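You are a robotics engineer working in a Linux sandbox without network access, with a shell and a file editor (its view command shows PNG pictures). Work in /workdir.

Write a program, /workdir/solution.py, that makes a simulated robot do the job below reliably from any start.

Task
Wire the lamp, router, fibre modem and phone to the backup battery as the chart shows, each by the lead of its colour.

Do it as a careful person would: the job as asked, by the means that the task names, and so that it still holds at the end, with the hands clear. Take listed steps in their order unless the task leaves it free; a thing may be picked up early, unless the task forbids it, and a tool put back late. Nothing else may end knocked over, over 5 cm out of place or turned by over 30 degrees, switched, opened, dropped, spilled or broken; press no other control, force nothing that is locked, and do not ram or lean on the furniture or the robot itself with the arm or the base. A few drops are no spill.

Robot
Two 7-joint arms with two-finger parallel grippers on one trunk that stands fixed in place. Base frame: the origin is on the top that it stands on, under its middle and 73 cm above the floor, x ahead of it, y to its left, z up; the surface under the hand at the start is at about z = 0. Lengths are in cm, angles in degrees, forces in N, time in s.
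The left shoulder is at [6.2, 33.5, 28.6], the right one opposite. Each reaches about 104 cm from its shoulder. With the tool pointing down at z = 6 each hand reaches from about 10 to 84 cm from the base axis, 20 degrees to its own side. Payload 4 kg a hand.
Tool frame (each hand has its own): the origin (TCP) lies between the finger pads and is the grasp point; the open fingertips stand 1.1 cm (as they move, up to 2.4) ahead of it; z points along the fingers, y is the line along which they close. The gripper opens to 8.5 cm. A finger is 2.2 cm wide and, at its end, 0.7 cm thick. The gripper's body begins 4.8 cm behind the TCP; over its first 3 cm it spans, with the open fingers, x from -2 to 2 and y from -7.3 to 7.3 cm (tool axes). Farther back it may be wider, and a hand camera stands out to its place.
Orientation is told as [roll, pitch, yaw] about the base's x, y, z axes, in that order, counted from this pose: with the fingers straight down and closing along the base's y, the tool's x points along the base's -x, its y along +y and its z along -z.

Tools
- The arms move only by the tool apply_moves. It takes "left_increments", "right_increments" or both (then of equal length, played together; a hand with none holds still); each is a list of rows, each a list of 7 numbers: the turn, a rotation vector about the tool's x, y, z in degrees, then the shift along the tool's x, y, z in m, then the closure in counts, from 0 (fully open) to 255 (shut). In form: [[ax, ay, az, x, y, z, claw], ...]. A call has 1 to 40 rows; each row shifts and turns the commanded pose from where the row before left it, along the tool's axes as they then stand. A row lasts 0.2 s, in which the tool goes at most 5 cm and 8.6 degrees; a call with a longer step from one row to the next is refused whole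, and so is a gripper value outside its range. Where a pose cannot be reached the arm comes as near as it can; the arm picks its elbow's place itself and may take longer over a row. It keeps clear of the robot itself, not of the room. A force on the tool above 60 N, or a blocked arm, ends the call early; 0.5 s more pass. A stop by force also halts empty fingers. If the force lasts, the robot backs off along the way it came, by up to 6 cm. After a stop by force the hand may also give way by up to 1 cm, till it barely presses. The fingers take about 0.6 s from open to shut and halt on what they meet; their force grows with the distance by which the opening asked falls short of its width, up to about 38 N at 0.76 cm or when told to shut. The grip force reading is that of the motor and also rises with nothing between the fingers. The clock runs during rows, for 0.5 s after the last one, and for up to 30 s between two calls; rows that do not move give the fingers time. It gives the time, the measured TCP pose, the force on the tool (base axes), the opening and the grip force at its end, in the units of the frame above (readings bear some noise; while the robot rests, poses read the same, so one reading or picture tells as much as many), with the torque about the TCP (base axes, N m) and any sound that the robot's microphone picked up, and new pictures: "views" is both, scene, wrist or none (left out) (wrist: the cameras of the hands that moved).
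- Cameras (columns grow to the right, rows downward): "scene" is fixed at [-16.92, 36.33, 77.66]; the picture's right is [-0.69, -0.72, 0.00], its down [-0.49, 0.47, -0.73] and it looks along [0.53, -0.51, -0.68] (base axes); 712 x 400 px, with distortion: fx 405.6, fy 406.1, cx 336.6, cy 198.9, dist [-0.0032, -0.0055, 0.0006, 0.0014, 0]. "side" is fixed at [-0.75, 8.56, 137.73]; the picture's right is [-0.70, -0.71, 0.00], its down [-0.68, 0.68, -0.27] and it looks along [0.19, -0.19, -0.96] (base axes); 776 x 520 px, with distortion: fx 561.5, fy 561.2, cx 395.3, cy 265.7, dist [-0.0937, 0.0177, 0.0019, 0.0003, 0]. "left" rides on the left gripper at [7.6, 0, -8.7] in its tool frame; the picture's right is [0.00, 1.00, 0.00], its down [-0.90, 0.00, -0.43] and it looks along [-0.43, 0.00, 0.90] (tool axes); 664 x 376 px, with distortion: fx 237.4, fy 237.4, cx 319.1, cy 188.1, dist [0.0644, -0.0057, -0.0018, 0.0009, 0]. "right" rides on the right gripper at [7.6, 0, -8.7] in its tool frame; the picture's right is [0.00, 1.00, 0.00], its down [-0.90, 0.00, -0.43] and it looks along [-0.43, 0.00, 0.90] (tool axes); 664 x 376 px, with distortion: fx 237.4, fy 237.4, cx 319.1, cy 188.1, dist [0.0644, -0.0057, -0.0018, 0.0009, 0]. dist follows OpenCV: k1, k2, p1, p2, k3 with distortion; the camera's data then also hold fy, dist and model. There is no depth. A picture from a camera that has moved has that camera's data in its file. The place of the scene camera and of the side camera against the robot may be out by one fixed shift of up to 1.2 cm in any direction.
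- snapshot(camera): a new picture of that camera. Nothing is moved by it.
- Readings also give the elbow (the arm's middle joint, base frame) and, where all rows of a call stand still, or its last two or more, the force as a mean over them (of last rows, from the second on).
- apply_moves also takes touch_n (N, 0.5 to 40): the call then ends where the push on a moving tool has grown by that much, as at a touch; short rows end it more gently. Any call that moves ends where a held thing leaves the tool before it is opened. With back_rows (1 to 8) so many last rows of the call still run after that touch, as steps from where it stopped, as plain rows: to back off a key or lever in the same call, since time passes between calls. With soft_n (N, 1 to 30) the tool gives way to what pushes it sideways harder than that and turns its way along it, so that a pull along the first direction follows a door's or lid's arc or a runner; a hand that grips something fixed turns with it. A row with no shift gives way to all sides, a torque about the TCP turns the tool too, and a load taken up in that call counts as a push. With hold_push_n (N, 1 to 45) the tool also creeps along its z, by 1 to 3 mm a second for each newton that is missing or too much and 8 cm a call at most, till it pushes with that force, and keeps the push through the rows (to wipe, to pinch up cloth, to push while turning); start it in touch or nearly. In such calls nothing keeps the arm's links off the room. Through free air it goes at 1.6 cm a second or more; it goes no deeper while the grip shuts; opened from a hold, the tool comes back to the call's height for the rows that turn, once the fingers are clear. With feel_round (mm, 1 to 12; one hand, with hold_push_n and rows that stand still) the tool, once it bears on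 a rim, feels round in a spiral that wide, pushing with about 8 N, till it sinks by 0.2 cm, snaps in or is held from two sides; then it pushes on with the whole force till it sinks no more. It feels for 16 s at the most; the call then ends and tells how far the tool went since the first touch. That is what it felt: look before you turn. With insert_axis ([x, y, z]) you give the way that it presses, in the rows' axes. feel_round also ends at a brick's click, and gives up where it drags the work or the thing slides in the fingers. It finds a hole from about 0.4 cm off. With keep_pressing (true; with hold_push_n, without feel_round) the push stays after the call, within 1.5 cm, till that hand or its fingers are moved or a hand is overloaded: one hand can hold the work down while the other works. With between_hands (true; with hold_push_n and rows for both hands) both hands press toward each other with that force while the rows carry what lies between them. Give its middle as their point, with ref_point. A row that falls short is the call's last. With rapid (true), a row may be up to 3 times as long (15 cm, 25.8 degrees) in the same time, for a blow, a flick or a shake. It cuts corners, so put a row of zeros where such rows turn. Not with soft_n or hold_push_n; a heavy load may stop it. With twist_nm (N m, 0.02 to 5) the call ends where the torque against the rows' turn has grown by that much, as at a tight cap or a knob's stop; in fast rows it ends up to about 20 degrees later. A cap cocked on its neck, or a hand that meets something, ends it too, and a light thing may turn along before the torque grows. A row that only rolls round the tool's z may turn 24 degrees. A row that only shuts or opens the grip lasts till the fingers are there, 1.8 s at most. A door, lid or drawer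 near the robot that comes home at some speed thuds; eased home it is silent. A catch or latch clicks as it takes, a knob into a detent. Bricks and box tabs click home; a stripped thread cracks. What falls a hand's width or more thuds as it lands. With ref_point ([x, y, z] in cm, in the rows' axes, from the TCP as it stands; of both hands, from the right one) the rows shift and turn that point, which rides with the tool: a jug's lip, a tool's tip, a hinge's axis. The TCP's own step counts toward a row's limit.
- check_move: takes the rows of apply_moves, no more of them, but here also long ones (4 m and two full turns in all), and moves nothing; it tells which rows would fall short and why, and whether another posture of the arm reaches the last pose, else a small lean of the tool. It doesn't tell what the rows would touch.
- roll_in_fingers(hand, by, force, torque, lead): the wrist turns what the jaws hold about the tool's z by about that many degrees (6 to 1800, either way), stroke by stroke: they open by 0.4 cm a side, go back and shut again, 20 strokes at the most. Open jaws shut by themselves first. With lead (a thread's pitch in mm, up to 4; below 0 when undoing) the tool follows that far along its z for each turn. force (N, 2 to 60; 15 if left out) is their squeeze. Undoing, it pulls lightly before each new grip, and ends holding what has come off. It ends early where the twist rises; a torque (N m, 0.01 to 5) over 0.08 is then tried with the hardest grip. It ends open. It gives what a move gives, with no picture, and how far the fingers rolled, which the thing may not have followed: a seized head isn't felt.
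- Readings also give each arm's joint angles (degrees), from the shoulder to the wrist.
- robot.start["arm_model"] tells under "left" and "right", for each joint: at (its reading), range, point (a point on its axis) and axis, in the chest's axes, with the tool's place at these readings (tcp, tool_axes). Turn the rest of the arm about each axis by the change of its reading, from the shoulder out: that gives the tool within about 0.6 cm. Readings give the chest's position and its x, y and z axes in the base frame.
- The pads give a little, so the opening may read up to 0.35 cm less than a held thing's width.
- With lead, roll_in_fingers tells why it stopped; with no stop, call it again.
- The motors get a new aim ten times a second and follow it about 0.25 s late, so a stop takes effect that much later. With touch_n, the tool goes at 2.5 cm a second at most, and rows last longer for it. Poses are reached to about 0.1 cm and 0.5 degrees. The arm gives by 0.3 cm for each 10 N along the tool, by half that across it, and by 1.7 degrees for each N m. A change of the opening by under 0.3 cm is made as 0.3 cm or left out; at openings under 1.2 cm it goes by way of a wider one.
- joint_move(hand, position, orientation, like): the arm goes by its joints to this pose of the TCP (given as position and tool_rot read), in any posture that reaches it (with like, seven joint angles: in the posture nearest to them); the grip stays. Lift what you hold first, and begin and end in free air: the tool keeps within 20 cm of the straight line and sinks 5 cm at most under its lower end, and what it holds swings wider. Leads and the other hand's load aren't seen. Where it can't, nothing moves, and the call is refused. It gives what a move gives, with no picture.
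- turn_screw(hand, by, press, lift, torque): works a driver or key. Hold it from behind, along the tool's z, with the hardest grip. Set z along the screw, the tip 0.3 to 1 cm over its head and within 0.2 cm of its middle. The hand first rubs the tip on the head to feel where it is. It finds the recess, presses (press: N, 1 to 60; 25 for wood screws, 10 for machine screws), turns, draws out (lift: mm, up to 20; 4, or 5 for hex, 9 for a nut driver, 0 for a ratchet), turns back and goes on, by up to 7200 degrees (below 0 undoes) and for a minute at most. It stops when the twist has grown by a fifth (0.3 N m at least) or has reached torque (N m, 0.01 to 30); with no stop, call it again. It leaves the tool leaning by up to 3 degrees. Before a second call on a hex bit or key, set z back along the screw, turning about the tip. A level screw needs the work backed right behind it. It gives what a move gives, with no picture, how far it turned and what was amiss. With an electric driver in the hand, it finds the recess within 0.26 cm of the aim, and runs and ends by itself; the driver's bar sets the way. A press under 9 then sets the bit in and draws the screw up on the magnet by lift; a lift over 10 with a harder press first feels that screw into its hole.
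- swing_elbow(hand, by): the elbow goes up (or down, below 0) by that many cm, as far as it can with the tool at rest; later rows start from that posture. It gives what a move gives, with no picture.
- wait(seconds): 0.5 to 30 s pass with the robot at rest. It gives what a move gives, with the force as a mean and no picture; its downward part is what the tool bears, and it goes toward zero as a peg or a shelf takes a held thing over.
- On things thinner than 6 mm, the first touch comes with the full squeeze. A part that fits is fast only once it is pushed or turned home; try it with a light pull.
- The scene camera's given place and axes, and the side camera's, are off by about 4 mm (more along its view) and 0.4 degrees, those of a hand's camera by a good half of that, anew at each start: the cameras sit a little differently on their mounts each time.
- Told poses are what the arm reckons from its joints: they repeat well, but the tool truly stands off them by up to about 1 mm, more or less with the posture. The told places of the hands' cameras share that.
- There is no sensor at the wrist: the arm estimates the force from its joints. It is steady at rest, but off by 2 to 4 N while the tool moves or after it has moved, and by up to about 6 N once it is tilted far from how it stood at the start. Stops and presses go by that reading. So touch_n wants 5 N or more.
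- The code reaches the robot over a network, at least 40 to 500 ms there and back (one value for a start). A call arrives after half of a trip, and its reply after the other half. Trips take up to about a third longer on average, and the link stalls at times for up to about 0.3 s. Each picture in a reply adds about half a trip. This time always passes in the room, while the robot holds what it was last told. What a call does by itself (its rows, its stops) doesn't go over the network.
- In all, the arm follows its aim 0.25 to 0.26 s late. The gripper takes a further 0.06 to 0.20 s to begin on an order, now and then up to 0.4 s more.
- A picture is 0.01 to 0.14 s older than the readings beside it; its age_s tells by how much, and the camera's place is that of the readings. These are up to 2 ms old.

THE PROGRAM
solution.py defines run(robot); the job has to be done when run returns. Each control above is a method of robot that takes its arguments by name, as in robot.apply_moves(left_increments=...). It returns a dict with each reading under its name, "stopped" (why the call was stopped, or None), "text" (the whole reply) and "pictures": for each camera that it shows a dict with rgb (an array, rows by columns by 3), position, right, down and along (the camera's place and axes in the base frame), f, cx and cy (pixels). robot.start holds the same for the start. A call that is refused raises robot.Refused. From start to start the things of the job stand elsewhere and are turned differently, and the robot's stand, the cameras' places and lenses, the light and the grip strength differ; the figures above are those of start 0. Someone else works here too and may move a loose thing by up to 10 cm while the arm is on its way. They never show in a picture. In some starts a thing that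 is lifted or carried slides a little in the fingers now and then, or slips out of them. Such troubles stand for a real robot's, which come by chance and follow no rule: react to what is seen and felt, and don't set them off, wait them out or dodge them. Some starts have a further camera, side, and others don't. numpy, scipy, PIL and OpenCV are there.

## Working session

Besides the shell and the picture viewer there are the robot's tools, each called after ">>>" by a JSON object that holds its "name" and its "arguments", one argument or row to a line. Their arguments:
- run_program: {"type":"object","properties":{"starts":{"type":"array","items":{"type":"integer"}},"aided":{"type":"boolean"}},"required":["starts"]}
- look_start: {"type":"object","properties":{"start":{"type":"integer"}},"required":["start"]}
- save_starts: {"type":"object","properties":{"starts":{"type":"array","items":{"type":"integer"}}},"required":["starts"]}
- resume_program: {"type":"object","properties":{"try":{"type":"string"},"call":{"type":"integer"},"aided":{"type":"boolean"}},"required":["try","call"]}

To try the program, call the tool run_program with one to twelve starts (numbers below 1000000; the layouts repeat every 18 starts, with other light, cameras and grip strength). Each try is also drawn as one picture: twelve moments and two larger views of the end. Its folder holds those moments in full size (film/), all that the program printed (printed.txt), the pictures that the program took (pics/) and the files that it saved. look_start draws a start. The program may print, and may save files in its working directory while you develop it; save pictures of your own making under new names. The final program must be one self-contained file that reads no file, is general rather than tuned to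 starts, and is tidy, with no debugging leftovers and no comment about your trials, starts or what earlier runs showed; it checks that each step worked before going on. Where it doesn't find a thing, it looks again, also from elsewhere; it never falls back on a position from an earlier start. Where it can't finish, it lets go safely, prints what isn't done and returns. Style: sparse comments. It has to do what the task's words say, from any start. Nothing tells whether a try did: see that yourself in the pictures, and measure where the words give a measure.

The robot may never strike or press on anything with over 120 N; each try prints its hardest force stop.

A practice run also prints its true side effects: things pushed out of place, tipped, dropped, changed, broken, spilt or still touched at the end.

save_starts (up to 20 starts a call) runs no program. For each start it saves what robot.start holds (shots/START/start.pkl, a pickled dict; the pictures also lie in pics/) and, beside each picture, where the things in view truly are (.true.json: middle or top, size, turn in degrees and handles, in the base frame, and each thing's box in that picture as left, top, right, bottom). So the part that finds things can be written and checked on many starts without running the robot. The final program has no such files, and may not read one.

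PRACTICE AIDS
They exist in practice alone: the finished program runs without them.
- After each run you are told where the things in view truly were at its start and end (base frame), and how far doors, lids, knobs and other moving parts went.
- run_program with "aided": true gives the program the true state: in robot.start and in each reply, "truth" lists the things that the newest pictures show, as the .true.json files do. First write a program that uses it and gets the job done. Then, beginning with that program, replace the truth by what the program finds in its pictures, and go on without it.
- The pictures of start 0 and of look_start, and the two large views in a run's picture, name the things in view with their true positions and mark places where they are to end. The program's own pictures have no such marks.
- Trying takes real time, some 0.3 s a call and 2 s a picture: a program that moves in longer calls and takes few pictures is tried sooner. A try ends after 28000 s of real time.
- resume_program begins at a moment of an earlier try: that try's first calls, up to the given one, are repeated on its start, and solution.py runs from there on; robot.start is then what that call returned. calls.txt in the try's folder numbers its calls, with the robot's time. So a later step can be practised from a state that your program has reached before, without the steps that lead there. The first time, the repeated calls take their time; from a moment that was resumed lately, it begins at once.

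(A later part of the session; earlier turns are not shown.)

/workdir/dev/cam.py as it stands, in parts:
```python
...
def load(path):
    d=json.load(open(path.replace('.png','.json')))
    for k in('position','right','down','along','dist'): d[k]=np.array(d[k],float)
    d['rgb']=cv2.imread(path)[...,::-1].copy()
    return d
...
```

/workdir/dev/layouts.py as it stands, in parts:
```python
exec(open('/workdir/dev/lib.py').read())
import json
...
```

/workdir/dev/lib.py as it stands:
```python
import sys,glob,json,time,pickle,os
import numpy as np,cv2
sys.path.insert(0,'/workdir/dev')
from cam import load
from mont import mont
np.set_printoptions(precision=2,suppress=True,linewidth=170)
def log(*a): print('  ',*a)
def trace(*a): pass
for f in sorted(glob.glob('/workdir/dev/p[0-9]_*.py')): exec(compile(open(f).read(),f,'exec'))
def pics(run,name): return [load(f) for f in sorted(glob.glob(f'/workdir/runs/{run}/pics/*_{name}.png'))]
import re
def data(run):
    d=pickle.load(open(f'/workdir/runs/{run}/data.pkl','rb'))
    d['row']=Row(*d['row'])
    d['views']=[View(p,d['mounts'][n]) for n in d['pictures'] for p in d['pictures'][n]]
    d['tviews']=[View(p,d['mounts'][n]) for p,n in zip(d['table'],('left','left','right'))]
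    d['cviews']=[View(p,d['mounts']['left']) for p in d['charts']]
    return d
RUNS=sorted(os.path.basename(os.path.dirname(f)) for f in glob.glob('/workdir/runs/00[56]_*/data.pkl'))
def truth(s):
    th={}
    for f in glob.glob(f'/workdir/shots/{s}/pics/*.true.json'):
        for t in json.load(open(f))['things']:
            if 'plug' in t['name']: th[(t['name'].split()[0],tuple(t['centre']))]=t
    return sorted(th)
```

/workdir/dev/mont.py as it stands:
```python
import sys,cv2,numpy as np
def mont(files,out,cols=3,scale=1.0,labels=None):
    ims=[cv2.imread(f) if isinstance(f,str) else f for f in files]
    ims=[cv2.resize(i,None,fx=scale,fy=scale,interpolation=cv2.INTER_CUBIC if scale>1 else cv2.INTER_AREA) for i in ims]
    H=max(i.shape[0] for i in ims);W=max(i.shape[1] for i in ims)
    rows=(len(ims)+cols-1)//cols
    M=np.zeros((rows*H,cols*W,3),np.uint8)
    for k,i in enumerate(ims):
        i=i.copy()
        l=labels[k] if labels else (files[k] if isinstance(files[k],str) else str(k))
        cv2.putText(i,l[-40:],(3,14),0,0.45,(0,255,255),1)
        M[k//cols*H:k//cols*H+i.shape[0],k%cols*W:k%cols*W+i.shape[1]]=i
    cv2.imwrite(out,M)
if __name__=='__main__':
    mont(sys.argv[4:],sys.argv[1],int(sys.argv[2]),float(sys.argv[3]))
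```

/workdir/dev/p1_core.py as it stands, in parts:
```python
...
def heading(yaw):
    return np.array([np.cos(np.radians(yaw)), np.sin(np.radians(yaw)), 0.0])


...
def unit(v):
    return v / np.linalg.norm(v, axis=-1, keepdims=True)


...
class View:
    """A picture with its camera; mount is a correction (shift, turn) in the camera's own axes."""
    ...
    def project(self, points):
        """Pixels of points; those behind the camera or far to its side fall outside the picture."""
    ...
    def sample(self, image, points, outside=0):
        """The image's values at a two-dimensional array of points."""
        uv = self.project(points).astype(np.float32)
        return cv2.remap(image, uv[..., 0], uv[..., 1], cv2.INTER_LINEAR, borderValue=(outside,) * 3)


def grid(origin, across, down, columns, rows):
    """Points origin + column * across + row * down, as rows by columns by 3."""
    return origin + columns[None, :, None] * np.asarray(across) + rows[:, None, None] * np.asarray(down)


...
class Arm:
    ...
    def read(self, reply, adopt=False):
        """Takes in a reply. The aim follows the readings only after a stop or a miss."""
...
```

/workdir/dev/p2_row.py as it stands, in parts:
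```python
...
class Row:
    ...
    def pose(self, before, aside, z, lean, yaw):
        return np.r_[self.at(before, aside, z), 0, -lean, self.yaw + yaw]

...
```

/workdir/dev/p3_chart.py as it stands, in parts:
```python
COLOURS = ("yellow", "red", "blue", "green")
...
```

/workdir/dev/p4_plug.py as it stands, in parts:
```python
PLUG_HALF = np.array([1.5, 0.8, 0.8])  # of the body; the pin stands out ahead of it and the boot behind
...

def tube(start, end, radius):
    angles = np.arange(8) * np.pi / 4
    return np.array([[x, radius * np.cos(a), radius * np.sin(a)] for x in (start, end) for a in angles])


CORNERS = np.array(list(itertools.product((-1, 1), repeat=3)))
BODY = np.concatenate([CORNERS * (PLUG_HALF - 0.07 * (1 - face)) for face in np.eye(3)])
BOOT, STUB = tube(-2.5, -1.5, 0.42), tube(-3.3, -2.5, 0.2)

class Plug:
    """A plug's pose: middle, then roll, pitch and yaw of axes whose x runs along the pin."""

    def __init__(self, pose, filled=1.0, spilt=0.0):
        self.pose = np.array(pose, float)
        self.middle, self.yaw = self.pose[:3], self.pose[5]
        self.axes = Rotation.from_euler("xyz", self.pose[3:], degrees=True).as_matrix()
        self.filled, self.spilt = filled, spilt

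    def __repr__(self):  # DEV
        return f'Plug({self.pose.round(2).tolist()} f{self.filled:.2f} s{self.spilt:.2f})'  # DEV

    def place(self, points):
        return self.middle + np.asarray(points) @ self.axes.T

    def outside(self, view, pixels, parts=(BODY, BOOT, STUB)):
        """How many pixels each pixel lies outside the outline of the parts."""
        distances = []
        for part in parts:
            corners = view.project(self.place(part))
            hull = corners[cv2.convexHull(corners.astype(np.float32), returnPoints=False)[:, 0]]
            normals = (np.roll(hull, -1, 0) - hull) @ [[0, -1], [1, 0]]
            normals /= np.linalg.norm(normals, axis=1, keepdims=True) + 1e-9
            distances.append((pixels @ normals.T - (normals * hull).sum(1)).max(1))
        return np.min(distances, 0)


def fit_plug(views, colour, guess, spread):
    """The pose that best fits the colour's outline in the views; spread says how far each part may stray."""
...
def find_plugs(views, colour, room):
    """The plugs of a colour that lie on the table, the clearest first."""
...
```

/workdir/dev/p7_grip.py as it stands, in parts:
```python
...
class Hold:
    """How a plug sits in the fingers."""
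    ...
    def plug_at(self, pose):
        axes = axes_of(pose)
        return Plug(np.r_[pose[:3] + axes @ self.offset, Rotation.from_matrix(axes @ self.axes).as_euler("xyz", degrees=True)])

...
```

```bash
cd /workdir; L=runs/007_start3/log.txt; sed -n '/^plan/,$p' $L | head -32 | cut -c1-400
```

```text
plan left Plug([36.54, -12.61, 0.8, 0.0, 0.0, 68.31] f1.00 s0.01) Style(lean=11, bank=0, turn=0, back=0.2, floor=0.1, opening=3.4) True
   t101 l play [36.33 -13.14 13.00|-0 -11 68] err [-0.01 -0.00 -0.06|-0.2 -0.3 0.1] F [0.0 1.5 2.2] w3.43 q[60 47 -3 70 11 71 45]  
   look left 12 [ 36.33 -13.14  13.    -0.   -11.    68.31]
high Plug([36.48, -12.58, 0.8, 0.0, 0.0, 68.88] f1.00 s0.00) [0. 0.]
   t103 l play [36.08 -13.61 5.44|0 -11 69] err [0.03 -0.05 -0.00|0.0 0.1 -0.1] F [-0.4 -0.9 -0.2] w3.43 q[60 53 -3 72 12 62 43]  
   look left 13 [ 36.08 -13.61   5.44   0.   -11.    68.88]
low Plug([36.46, -12.6, 0.8, 0.0, 0.0, 68.64] f0.99 s0.00) free Plug([36.53, -12.45, 0.52, -0.43, -17.38, 68.66] f0.99 s0.00)
   t105 l play [35.68 -14.63 4.43|-0 -28 69] err [0.05 -0.08 0.07|0.0 -0.1 0.0] F [1.1 0.8 1.8] w3.43 q[69 65 3 52 17 84 39]  
   t107 l play [36.01 -13.79 2.76|-0 -28 69] err [-0.01 -0.03 -0.04|0.1 -0.1 -0.1] F [1.0 -0.3 -0.1] w3.43 q[69 66 3 55 17 81 38] {'touch_n': 9} 
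   t108 l play [36.01 -13.79 2.76|-0 -28 69] err [-0.02 -0.06 0.01|0.1 -0.1 -0.1] F [1.1 0.2 0.3] w1.61 q[69 66 3 55 17 81 38]  
   look left 14 [ 36.01 -13.79   2.76  -0.   -28.38  68.66]
inhand [ 0.32  0.17 -0.49] [-27.58   0.65] Plug([36.52, -12.03, 0.16, 0.09, -45.08, 69.27] f0.85 s0.00)
   t112 l play [39.58 -14.91 13.00|-0 -11 0] err [0.03 -0.01 -0.02|-0.1 -0.1 -0.1] F [-0.5 2.0 1.3] w1.61 q[50 44 -18 78 27 57 103]  
   t113 l play [41.45 -14.91 6.06|0 -11 0] err [0.09 -0.02 0.02|-0.1 -0.1 -0.0] F [-1.0 1.2 1.5] w1.61 q[49 50 -16 79 30 49 101]  
   look left 15 [ 41.45 -14.91   6.06   0.   -11.     0.1 ]
inhand [-1.09  0.23  0.29] [-11.48  -3.86] Plug([41.16, -14.7, 3.81, -0.1, -11.58, -3.78] f0.98 s0.25)
   t115 l play [42.75 -14.91 6.06|0 -11 0] err [0.03 -0.10 0.01|-0.1 0.0 -0.0] F [-1.4 -1.7 -0.8] w1.61 q[48 51 -17 77 30 50 103]  
   t117 l play [44.35 -14.90 6.06|0 -11 0] err [-0.93 -0.08 -0.07|0.0 0.2 -0.1] F [-3.4 -0.2 0.0] w1.61 q[48 52 -17 76 29 51 104] {'touch_n': 6} ["stopped in row 7 (left hand): the force on the tool changed by as much as was asked; the commanded pose now lies on the row's line, as far along as the tool got"]
touch out 0.8393171265894415
   t124 l play [43.42 -14.98 5.99|0 -11 0] err [0.87 -0.20 1.02|2.3 10.2 0.0] F [-1.6 -0.3 0.5] w1.61 q[42 58 -23 62 23 66 114] {'hold_push_n': 30, 'feel_round': 4, 'insert_axis': [-0.9822856444285762, 0.0018084600172709401, 0.18738100816759037]} ['the left tool went since the first touch: [0.83, -0.14, 0.96]', 'stopped in row 2 (left hand): it sank and bears again, or is held from two sides; the 
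push out 0.43490687036540754
   t125 l play [44.29 -15.18 7.01|2 -1 0] err [0.00 0.00 0.00|0.1 0.0 0.0] F [-1.1 -0.1 0.2] w1.61 q[43 58 -23 62 23 66 114]  
rest out 0.4349004982625335
   look left 16 [ 44.29 -15.18   7.01   2.3   -0.6    0.  ]
inhand [-0.02  0.16 -0.17] [-0.53  3.97] Plug([44.46, -14.9, 4.21, 2.44, 9.86, 4.43] f0.90 s0.06)
   t126 l play [37.45 -14.92 6.06|0 -11 0] err [0.08 -0.01 -0.03|0.1 -0.3 0.3] F [-1.5 -2.1 1.2] w1.61 q[53 48 -16 84 31 48 96]  
   t127 l play [34.25 -14.92 5.36|0 -11 0] err [-0.03 -0.11 -0.05|0.1 -0.1 0.3] F [0.6 -0.9 0.5] w1.61 q[56 48 -16 87 31 46 92]  
   t129 l play [34.25 -14.92 3.41|0 -11 0] err [-0.03 -0.06 0.12|0.2 -0.2 0.3] F [-1.8 -0.5 3.9] w1.61 q[56 49 -15 88 32 44 90] {'touch_n': 8} 
   t130 l play [34.25 -14.92 3.41|0 -11 0] err [0.09 -0.06 -0.09|0.2 -0.2 0.3] F [-0.7 -0.6 1.0] w2.76 q[56 50 -15 88 32 44 90]  
   t131 l play [33.49 -14.92 7.34|0 -11 0] err [0.06 -0.11 0.04|0.0 -0.2 0.4] F [-0.6 -1.3 1.5] w2.76 q[56 46 -17 87 31 48 91]  
SETBACK the yellow plug did not go in
   t132 l play [33.49 -14.92 7.34|0 -11 0] err [0.05 -0.08 -0.06|0.2 -0.2 0.3] F [-0.5 -1.8 1.4] w2.76 q[56 46 -17 87 31 48 92]  
```

```bash
cd /workdir; cat >> dev/lib.py <<'E'
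def shot(run,name,n):
    """n-th look of a hand in a run, with the logged mount."""
    L=open(f'/workdir/runs/{run}/log.txt').read()
    m=eval(re.findall(r'mounts (\[.*\])',L)[-1])
    f=sorted(glob.glob(f'/workdir/runs/{run}/pics/*_{name}.png'),key=lambda f:int(os.path.basename(f).split('_')[0]))[n]
    return View(load(f),np.array(m[name=='right']))
def overlay(v,plugs,centre=None,k=4,size=(360,320),img=None):
    c=v.project(plugs[0].middle) if centre is None else np.array(centre)
    M=np.array([[k,0,size[0]/2-k*c[0]],[0,k,size[1]/2-k*c[1]]],float)
    im=cv2.warpAffine((v.rgb if img is None else img),M,size,flags=cv2.INTER_CUBIC)[...,::-1].copy()
    for p,col in zip(plugs,[(255,255,255),(255,0,255),(0,0,0)]):
        for part in BODY,BOOT,STUB,tube(1.5,2.5,0.275):
            uv=v.project(p.place(part))@M[:,:2].T+M[:,2]
            cv2.polylines(im,[cv2.convexHull((uv*16).astype(np.int32))],True,col,1,cv2.LINE_AA,4)
    return im
E
cat > dev/x.py <<'E'
exec(open('/workdir/dev/lib.py').read())
r='007_start3'
p=Plug([36.46, -12.6, 0.8, 0.0, 0.0, 68.64])
ims=[overlay(shot(r,'left',n),[p]) for n in (12,13,14)]
L=open(f'/workdir/runs/{r}/log.txt').read()
i=L.index('low Plug([33.99'); print(L[i:i+2600])
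n=int(re.findall(r'look left (\d+)',L[i:])[0])
p=Plug([33.99, 0.86, 0.8, 0.0, 0.0, 58.33])
ims+=[overlay(shot(r,'left',k),[p]) for k in (n-2,n-1,n)]
mont(ims,'/workdir/view/m.png',3,1.0)
E
python3 dev/x.py | cut -c1-330
```

```text
low Plug([33.99, 0.86, 0.8, 0.0, 0.0, 58.33] f0.92 s0.00) free Plug([34.05, 0.86, 0.77, -14.46, -5.95, 57.29] f0.92 s0.00)
   t325 l play [33.50 0.06 4.56|-0 -11 58] err [-0.02 0.05 0.02|0.1 -0.3 0.1] F [-1.2 -0.2 0.9] w3.41 q[40 44 -26 104 38 48 32]  
   t327 l play [33.69 0.37 2.70|-0 -11 58] err [-0.02 -0.03 -0.01|0.1 -0.3 0.1] F [-0.4 0.1 -0.5] w3.41 q[41 46 -24 105 40 46 31] {'touch_n': 9} 
   t328 l play [33.69 0.37 2.70|-0 -11 58] err [0.08 -0.01 0.00|0.1 -0.3 -0.0] F [0.3 0.4 -0.7] w1.61 q[41 46 -24 105 40 46 31]  
   look left 49 [ 33.69   0.37   2.7   -0.   -11.    58.33]
inhand [ 0.17  0.18 -0.32] [-13.14   0.75] Plug([34.01, 1.1, 0.49, 0.1, -13.44, 59.07] f0.80 s0.00)
   t332 l play [39.53 0.09 13.00|0 -11 0] err [0.09 -0.00 -0.01|0.0 0.1 0.4] F [-2.0 -1.0 0.6] w1.61 q[21 37 -44 104 46 51 92]  
   t333 l play [41.53 0.10 5.40|-0 -11 0] err [-0.01 -0.04 -0.07|0.0 0.1 -0.1] F [-0.2 0.8 2.2] w1.61 q[24 45 -37 105 55 42 86]  
   look left 50 [ 41.53   0.1    5.4   -0.   -11.     0.1 ]
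inhand [ 0.01  0.18 -0.2 ] [-6.27  0.37] Plug([42.1, 0.24, 3.23, 0.0, -6.17, 0.37] f0.92 s0.04)
   t334 l play [42.83 0.10 5.40|-0 -11 0] err [0.05 0.01 -0.02|-0.1 0.1 -0.1] F [-1.5 -0.4 0.0] w1.61 q[23 46 -37 104 54 43 88]  
   t337 l play [44.43 0.10 5.40|-0 -11 0] err [-0.53 -0.12 0.03|-0.2 0.3 -0.6] F [1.2 -1.5 -0.5] w1.61 q[22 47 -37 102 54 44 91] {'touch_n': 6} ["stopped in row 9 (left hand): the force on the tool changed by as much as was asked; the commanded pose now lies on the row's line, as far along as the tool got"]
touch out 0.4389384724062282
   t345 l play [43.90 -0.02 5.43|-0 -11 -0] err [0.26 -0.03 0.19|0.9 4.0 -0.1] F [-1.3 -0.6 0.4] w1.61 q[20 49 -40 97 49 49 97] {'hold_push_n': 30, 'feel_round': 4, 'insert_axis': [-0.9825582676951212, 0.011182909670950106, 0.18561840726407947]} ['the left tool went since the first touch: [0.25, -0.02, 0.16]', 'stopped in row 2 
push out 0.312413035041045
   t346 l play [44.16 -0.05 5.62|1 -7 -1] err [0.00 0.00 0.00|0.1 0.0 0.0] F [-1.1 -0.1 0.0] w1.61 q[20 49 -40 97 49 49 97]  
rest out 0.3123760874431647
   look left 51 [44.16 -0.05  5.62  0.7  -6.7  -0.6 ]
inhand [-0.19  0.2   0.01] [-2.47  0.51] Plug([44.39, 0.17, 3.71, 0.8, 1.83, 0.06] f0.96 s0.09)
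   t347 l play [44.16 -0.05 5.62|1 -7 -1] err [0.01 0.00 0.01|0.1 0.0 0.0] F [-0.3 0.1 0.5] w2.76 q[20 49 -40 97 49 49 97]  
   t348 l play [43.69 -0.09 9.59|1 -7 -1] err [0.02 0.06 0.02|-0.3 0.1 0.0] F [0.2 0.6 0.4] w2.76 q[18 45 -43 96 45 53 100]  
   loo
```

View /workdir/view/m.png

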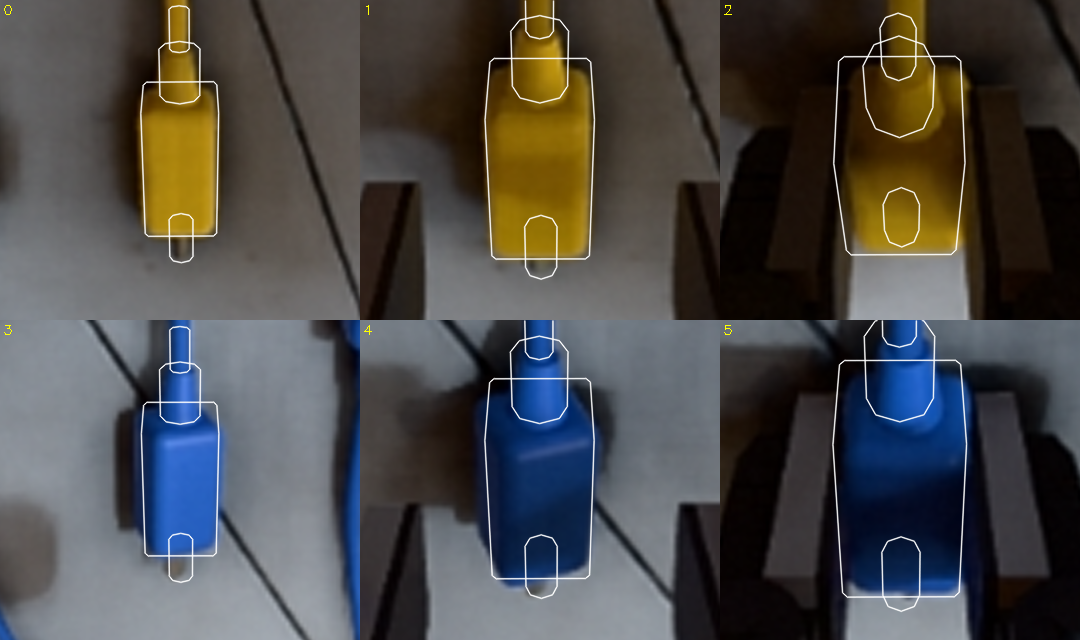

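```bash
cd /workdir; L=runs/007_start3/log.txt; grep -o "stopped in row 2.*" $L | sort | uniq -c | cut -c1-400; grep -E '^(CONNECT|touch|push|seated|SETBACK)' $L | tail -n +22 | cut -c1-70 | paste -sd' ' | sed 's/CONNECT/\nCONNECT/g' | sed -E 's/([0-9]\.[0-9]{2})[0-9]+/\1/g'
cat > dev/x.py <<'E'
exec(open('/workdir/dev/lib.py').read())
from scipy.optimize import minimize
DIRS=unit(np.array([d for d in itertools.product((0,1),repeat=3) if any(d)],float))
cases=[]
for r in ['005_start3','006_start4','006_start13','006_start15','006_start2']:
    d=data(r)
    class Rm: row=d['row']; seated=()
    log=lambda *a:None
    for c in COLOURS:
        for p in find_plugs(d['tviews'][1:],c,Rm)[:1]:
            vs=[v for v in d['views'] if np.linalg.norm(v.position-p.middle)<27 and all(25<v.project(p.middle)[i]<m for i,m in enumerate((630,185)))]
            if len(vs)>=3: cases.append((vs[:5],c,p.pose))
print(len(cases))
def model(hl,hw,r,b0,b1):
    global BODY,BOOT
    BODY[:]=np.concatenate([CORNERS*(np.array([hl,hw,hw])-r+r*d) for d in DIRS])
    BOOT[:]=np.r_[tube(-1.5,-1.5,b0)[:8],tube(-2.5,-2.5,b1)[:8]]
BODY=np.zeros((56,3)); BOOT=BOOT.copy(); Plug.outside.__defaults__=((BODY,BOOT,STUB),)
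costs=[]
_ls=least_squares
def least_squares(*a,**k):
    r=_ls(*a,**k); costs.append((r.cost,r.x[-1])); return r
for m in [(1.5,.8,.07,.42,.42),(1.5,.8,.15,.42,.3),(1.5,.8,.22,.42,.3),(1.5,.8,.3,.42,.3),(1.5,.8,.22,.45,.26),(1.5,.8,.22,.4,.25)]:
    model(*m); costs.clear()
    out=[fit_plug(vs,c,p,[.5,.5,.5,10,10,10]).pose for vs,c,p in cases]
    out=np.array(out); print(m,np.round(np.mean(costs[1::2],0),2),'z',out[:,2].mean().round(3),out[:,2].std().round(3),'pitch',out[:,4].mean().round(1),out[:,4].std().round(1))
E
python3 dev/x.py
```

```text
      6 stopped in row 2 (left hand): it sank and bears again, or is held from two sides; the commanded pose is now the measured one']
      9 stopped in row 2 (right hand): it sank and bears again, or is held from two sides; the commanded pose is now the measured one']
touch out 0.43 push out 0.31 seated [-0.29  0.05  0.  ] Plug([44.61, 0.15, 3.51, 0.0, 0.0, 0.1] f0. 
CONNECT green 2 SETBACK a finger met something beside the green plug 
CONNECT green 2 SETBACK no green plug can be taken hold of 
CONNECT green 2 SETBACK no green plug can be taken hold of 
CONNECT green 2 SETBACK no green plug can be taken hold of 
CONNECT red 1 touch out 0.87 push out 0.51 SETBACK the red plug did not go in 
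CONNECT red 1 touch out 0.63 push out 0.42 SETBACK the red plug did not go in 
CONNECT red 1 touch out 0.40 push out -0.01 seated [ 0.03 -0.    0.  ] Plug([44.95, -4.9, 3.5, 0.0, 0.0, 0.1] f0.9 
CONNECT green 7 SETBACK the green plug is not where it was 
CONNECT green 7 SETBACK no green plug can be taken hold of 
CONNECT green 7 SETBACK the green plug is not where it was 
CONNECT green 7 SETBACK the green plug is not where it was 
CONNECT red 5 touch out 0.86 push out 0.61 SETBACK the red plug did not go in 
CONNECT red 5 touch out 0.70 push out 0.54 SETBACK the red plug did not go in 
CONNECT red 5 touch out 0.64 push out 0.47 SETBACK the red plug did not go in 
CONNECT red 5 touch out 0.81 push out 0.53 SETBACK the red plug did not go in 
CONNECT blue 6 touch out 0.94 push out 0.62 SETBACK the blue plug did not go in 
CONNECT blue 6 touch out 0.55 push out 0.33 seated [ 0.23 -0.    0.  ] Plug([45.2, -28.41, 3.5, 0.0, 0.0, 0.1] f0. 
CONNECT yellow 4 SETBACK the right hand fell short 
CONNECT yellow 4 SETBACK the right hand fell short 
CONNECT yellow 4 SETBACK the right hand fell short 
CONNECT yellow 4 SETBACK the right hand fell short
7
(1.5, 0.8, 0.07, 0.42, 0.42) [641.66  -0.37] z 0.733 0.049 pitch 3.4 5.2
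(1.5, 0.8, 0.15, 0.42, 0.3) [612.31   0.14] z 0.744 0.046 pitch 3.3 4.9
(1.5, 0.8, 0.22, 0.42, 0.3) [585.62   0.34] z 0.761 0.043 pitch 2.7 4.4
(1.5, 0.8, 0.3, 0.42, 0.3) [565.69   0.61] z 0.779 0.042 pitch 2.3 4.3
(1.5, 0.8, 0.22, 0.45, 0.26) [587.24   0.4 ] z 0.758 0.043 pitch 2.9 4.8
(1.5, 0.8, 0.22, 0.4, 0.25) [595.64   0.47] z 0.757 0.044 pitch 3.1 4.8
```

```bash
cd /workdir; cat >> dev/lib.py <<'E'
def scans(run,k=0.6,cols=4,sel=None,out='/workdir/view/m.png'):
    """Top-down maps of the first table view after each CONNECT."""
    L=open(f'/workdir/runs/{run}/log.txt').read(); ims=[];labels=[]
    blocks=L.split('\nCONNECT ')[1:]
    P=grid([0,0,0.8],[0,-1,0],[-1,0,0],np.arange(-42,58,0.18),np.arange(-49,-6,0.18))
    for i,b in enumerate(blocks):
        if sel is not None and i not in sel: continue
        l=re.findall(r'look (\w+) (\d+)',b)[:2]
        if len(l)<2: continue
        a,c=[shot(run,n,int(j)) for n,j in l]
        A,C=a.sample(a.rgb,P),c.sample(c.rgb,P)
        m=(a.project(P)[...,1]<205)&(A.sum(2)>0)
        ims.append(np.where(m[...,None],A,C)[...,::-1]); labels.append(f'{i} '+b.split('\n')[0])
    mont(ims,out,cols,k,labels)
E
python3 -c "
exec(open('/workdir/dev/lib.py').read())
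scans('007_start3',0.8,3,[0,1,4,6,7,10,13,17,21])"
```

```text
(no output)
```

View /workdir/view/m.png

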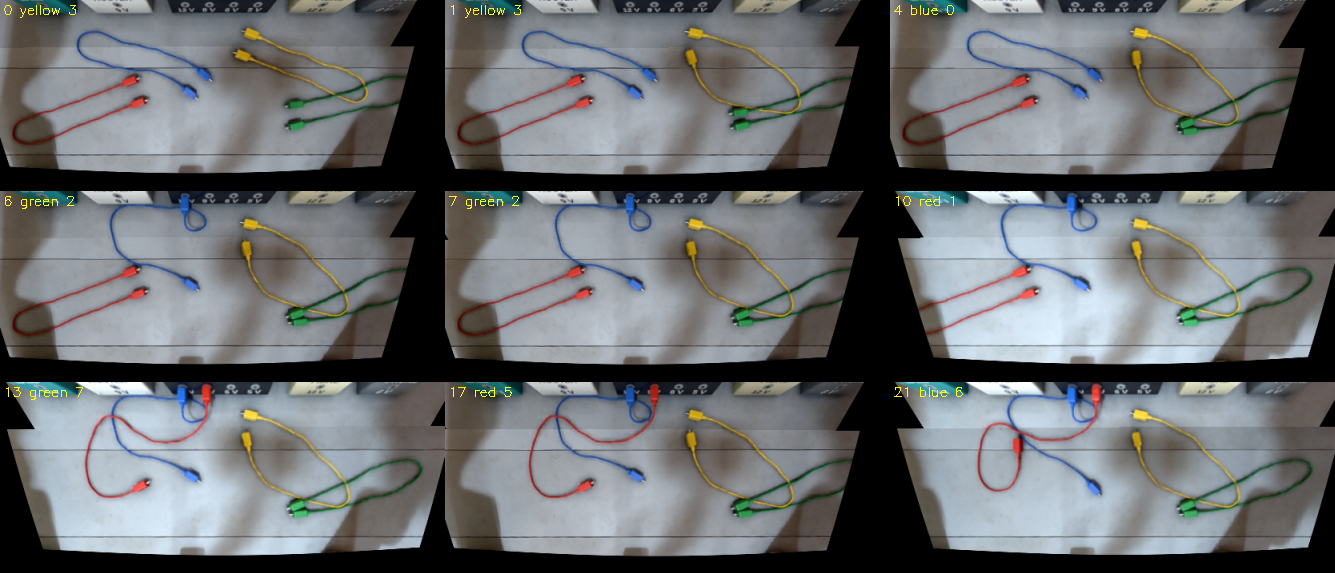

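```bash
cd /workdir; python3 - <<'E'
s=open('dev/p4_plug.py').read()
a=s.index("def tube"); b=s.index("class Plug")
s=s[:a]+'''def tube(*rings):
    return np.array([[x, *(radius * heading(angle)[:2])] for x, radius in rings for angle in range(0, 360, 45)])


CORNERS = np.array(list(itertools.product((-1, 1), repeat=3)))
BODY = np.concatenate([CORNERS * (PLUG_HALF - 0.25 * (1 - unit(way))) for way in (CORNERS[1:] + 1.0)])
BOOT, STUB = tube((-1.5, 0.42), (-2.5, 0.3)), tube((-2.5, 0.2), (-3.2, 0.2))


'''+s[b:]
open('dev/p4_plug.py','w').write(s)
s=open('dev/lib.py').read().replace("tube(1.5,2.5,0.275)","tube((1.5,.275),(2.5,0.275))"); open('dev/lib.py','w').write(s)
E
cat > dev/x.py <<'E'
exec(open('/workdir/dev/lib.py').read())
r='007_start3'
L=open(f'/workdir/runs/{r}/log.txt').read(); ims=[]
for b in L.split('\nCONNECT ')[1:]:
    m=re.search(r'low Plug\((\[.*?\]).*free Plug\((\[.*?\])',b)
    if not m or 'inhand' not in b: continue
    c=b.split()[0]; p=Plug(eval(m[1])); fr=eval(m[2])
    looks=re.findall(r'look (\w+) (\d+) \[(.*?)\]',b[b.index('\nplan'):])
    vs=[shot(r,n,int(j)) for n,j,_ in looks]; poses=[np.array(x.split(),float) for *_,x in looks]
    f=fit_plug(vs[:2],c,p.pose,[.5,.5,.5,10,10,10])
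    s=f'{c:6s} {looks[0][0][0]} free z{f.middle[2]:.2f} {f.pose[3:5].round(0)} grip lean {-poses[2][4]:.0f}'
    if abs(poses[2][4]+11)<1:
        h=Hold(poses[2],p)
        for v,q in list(zip(vs,poses))[2:4]:
            g=h.plug_at(q); f=fit_plug([v],c,g.pose,[.3,.3,.3,0,8,5]); s+=f'  | {(f.middle-g.middle)@g.axes} {(f.pose-g.pose)[4:].round(0)}'
            ims.append(overlay(v,[f],k=3,size=(200,260)))
    print(s)
mont(ims,'/workdir/view/m.png',6,1.0)
E
python3 dev/x.py; grep -A45 'CONNECT blue 6' runs/007_start3/log.txt | sed -n '/^touch out 0.55/,+12p' | cut -c1-200
```

```text
yellow l free z0.65 [  0. -18.] grip lean 28
yellow l free z0.88 [  0. -15.] grip lean 26
yellow l free z0.88 [ -0. -17.] grip lean 27
yellow l free z0.81 [ -1. -16.] grip lean 27
blue   l free z0.81 [ -2. -14.] grip lean 27
blue   l free z0.86 [-13. -11.] grip lean 11  | [ 0.01  0.1  -0.12] [-17.   1.]  | [-0.11  0.13 -0.18] [-10.   0.]
red    r free z0.70 [ -1. -16.] grip lean 27
red    r free z0.59 [ -1. -16.] grip lean 26
red    r free z0.63 [ -1. -15.] grip lean 19
red    r free z0.63 [ -0. -15.] grip lean 25
red    r free z0.80 [  3. -12.] grip lean 18
red    r free z0.68 [  0. -15.] grip lean 23
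red    r free z0.68 [  1. -16.] grip lean 23
blue   r free z0.77 [ -2. -14.] grip lean 18
blue   r free z0.61 [ -2. -16.] grip lean 25
yellow r free z0.93 [0. 2.] grip lean 11  | [ 0.05 -0.02 -0.01] [ 2. -1.]
yellow r free z0.86 [ -1. -17.] grip lean 24
touch out 0.5549747672138117
   t1073 r play [43.64 -28.41 6.54|0 -11 -0] err [0.75 -0.01 0.60|-0.6 9.7 0.4] F [-2.3 0.7 1.7] w1.61 q[-36 55 -71 116 64 60 113] {'hold_push_n': 30, 'feel_round': 4, 'insert_axis': [-0.9826065916327
push out 0.3305079936973294
   t1074 r play [44.39 -28.42 7.14|-0 -1 0] err [0.00 0.00 0.00|0.0 0.0 0.0] F [-1.8 0.2 1.8] w1.61 q[-36 55 -71 116 64 61 113]  
rest out 0.3305079936973294
   look right 92 [ 44.39 -28.42   7.14  -0.5   -1.     0.3 ]
inhand [ 0.05 -0.08 -0.08] [-6.4  -3.85] Plug([44.67, -28.53, 3.91, -0.51, 3.6, -3.65] f0.88 s0.01)
   t1075 r play [44.39 -28.42 7.14|-0 -1 0] err [0.01 0.00 0.01|0.0 0.0 0.0] F [-0.7 0.6 1.8] w2.76 q[-36 55 -71 116 64 61 113]  
   t1076 r play [44.32 -28.39 11.14|-0 -1 0] err [0.05 -0.01 0.05|0.0 -0.1 0.0] F [-0.1 0.2 2.1] w2.76 q[-38 51 -75 114 58 64 117]  
   look right 93 [ 44.32 -28.39  11.14  -0.5   -1.     0.3 ]
seated [ 0.23 -0.    0.  ] Plug([45.2, -28.41, 3.5, 0.0, 0.0, 0.1] f0.00 s0.00)
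CONNECT yellow 4
   t1078 r play [44.32 -28.39 12.00|-0 -1 0] err [-0.01 -0.01 0.01|0.0 0.1 0.0] F [-1.7 0.2 2.5] w8.52 q[-38 51 -76 113 57 65 118]  
```

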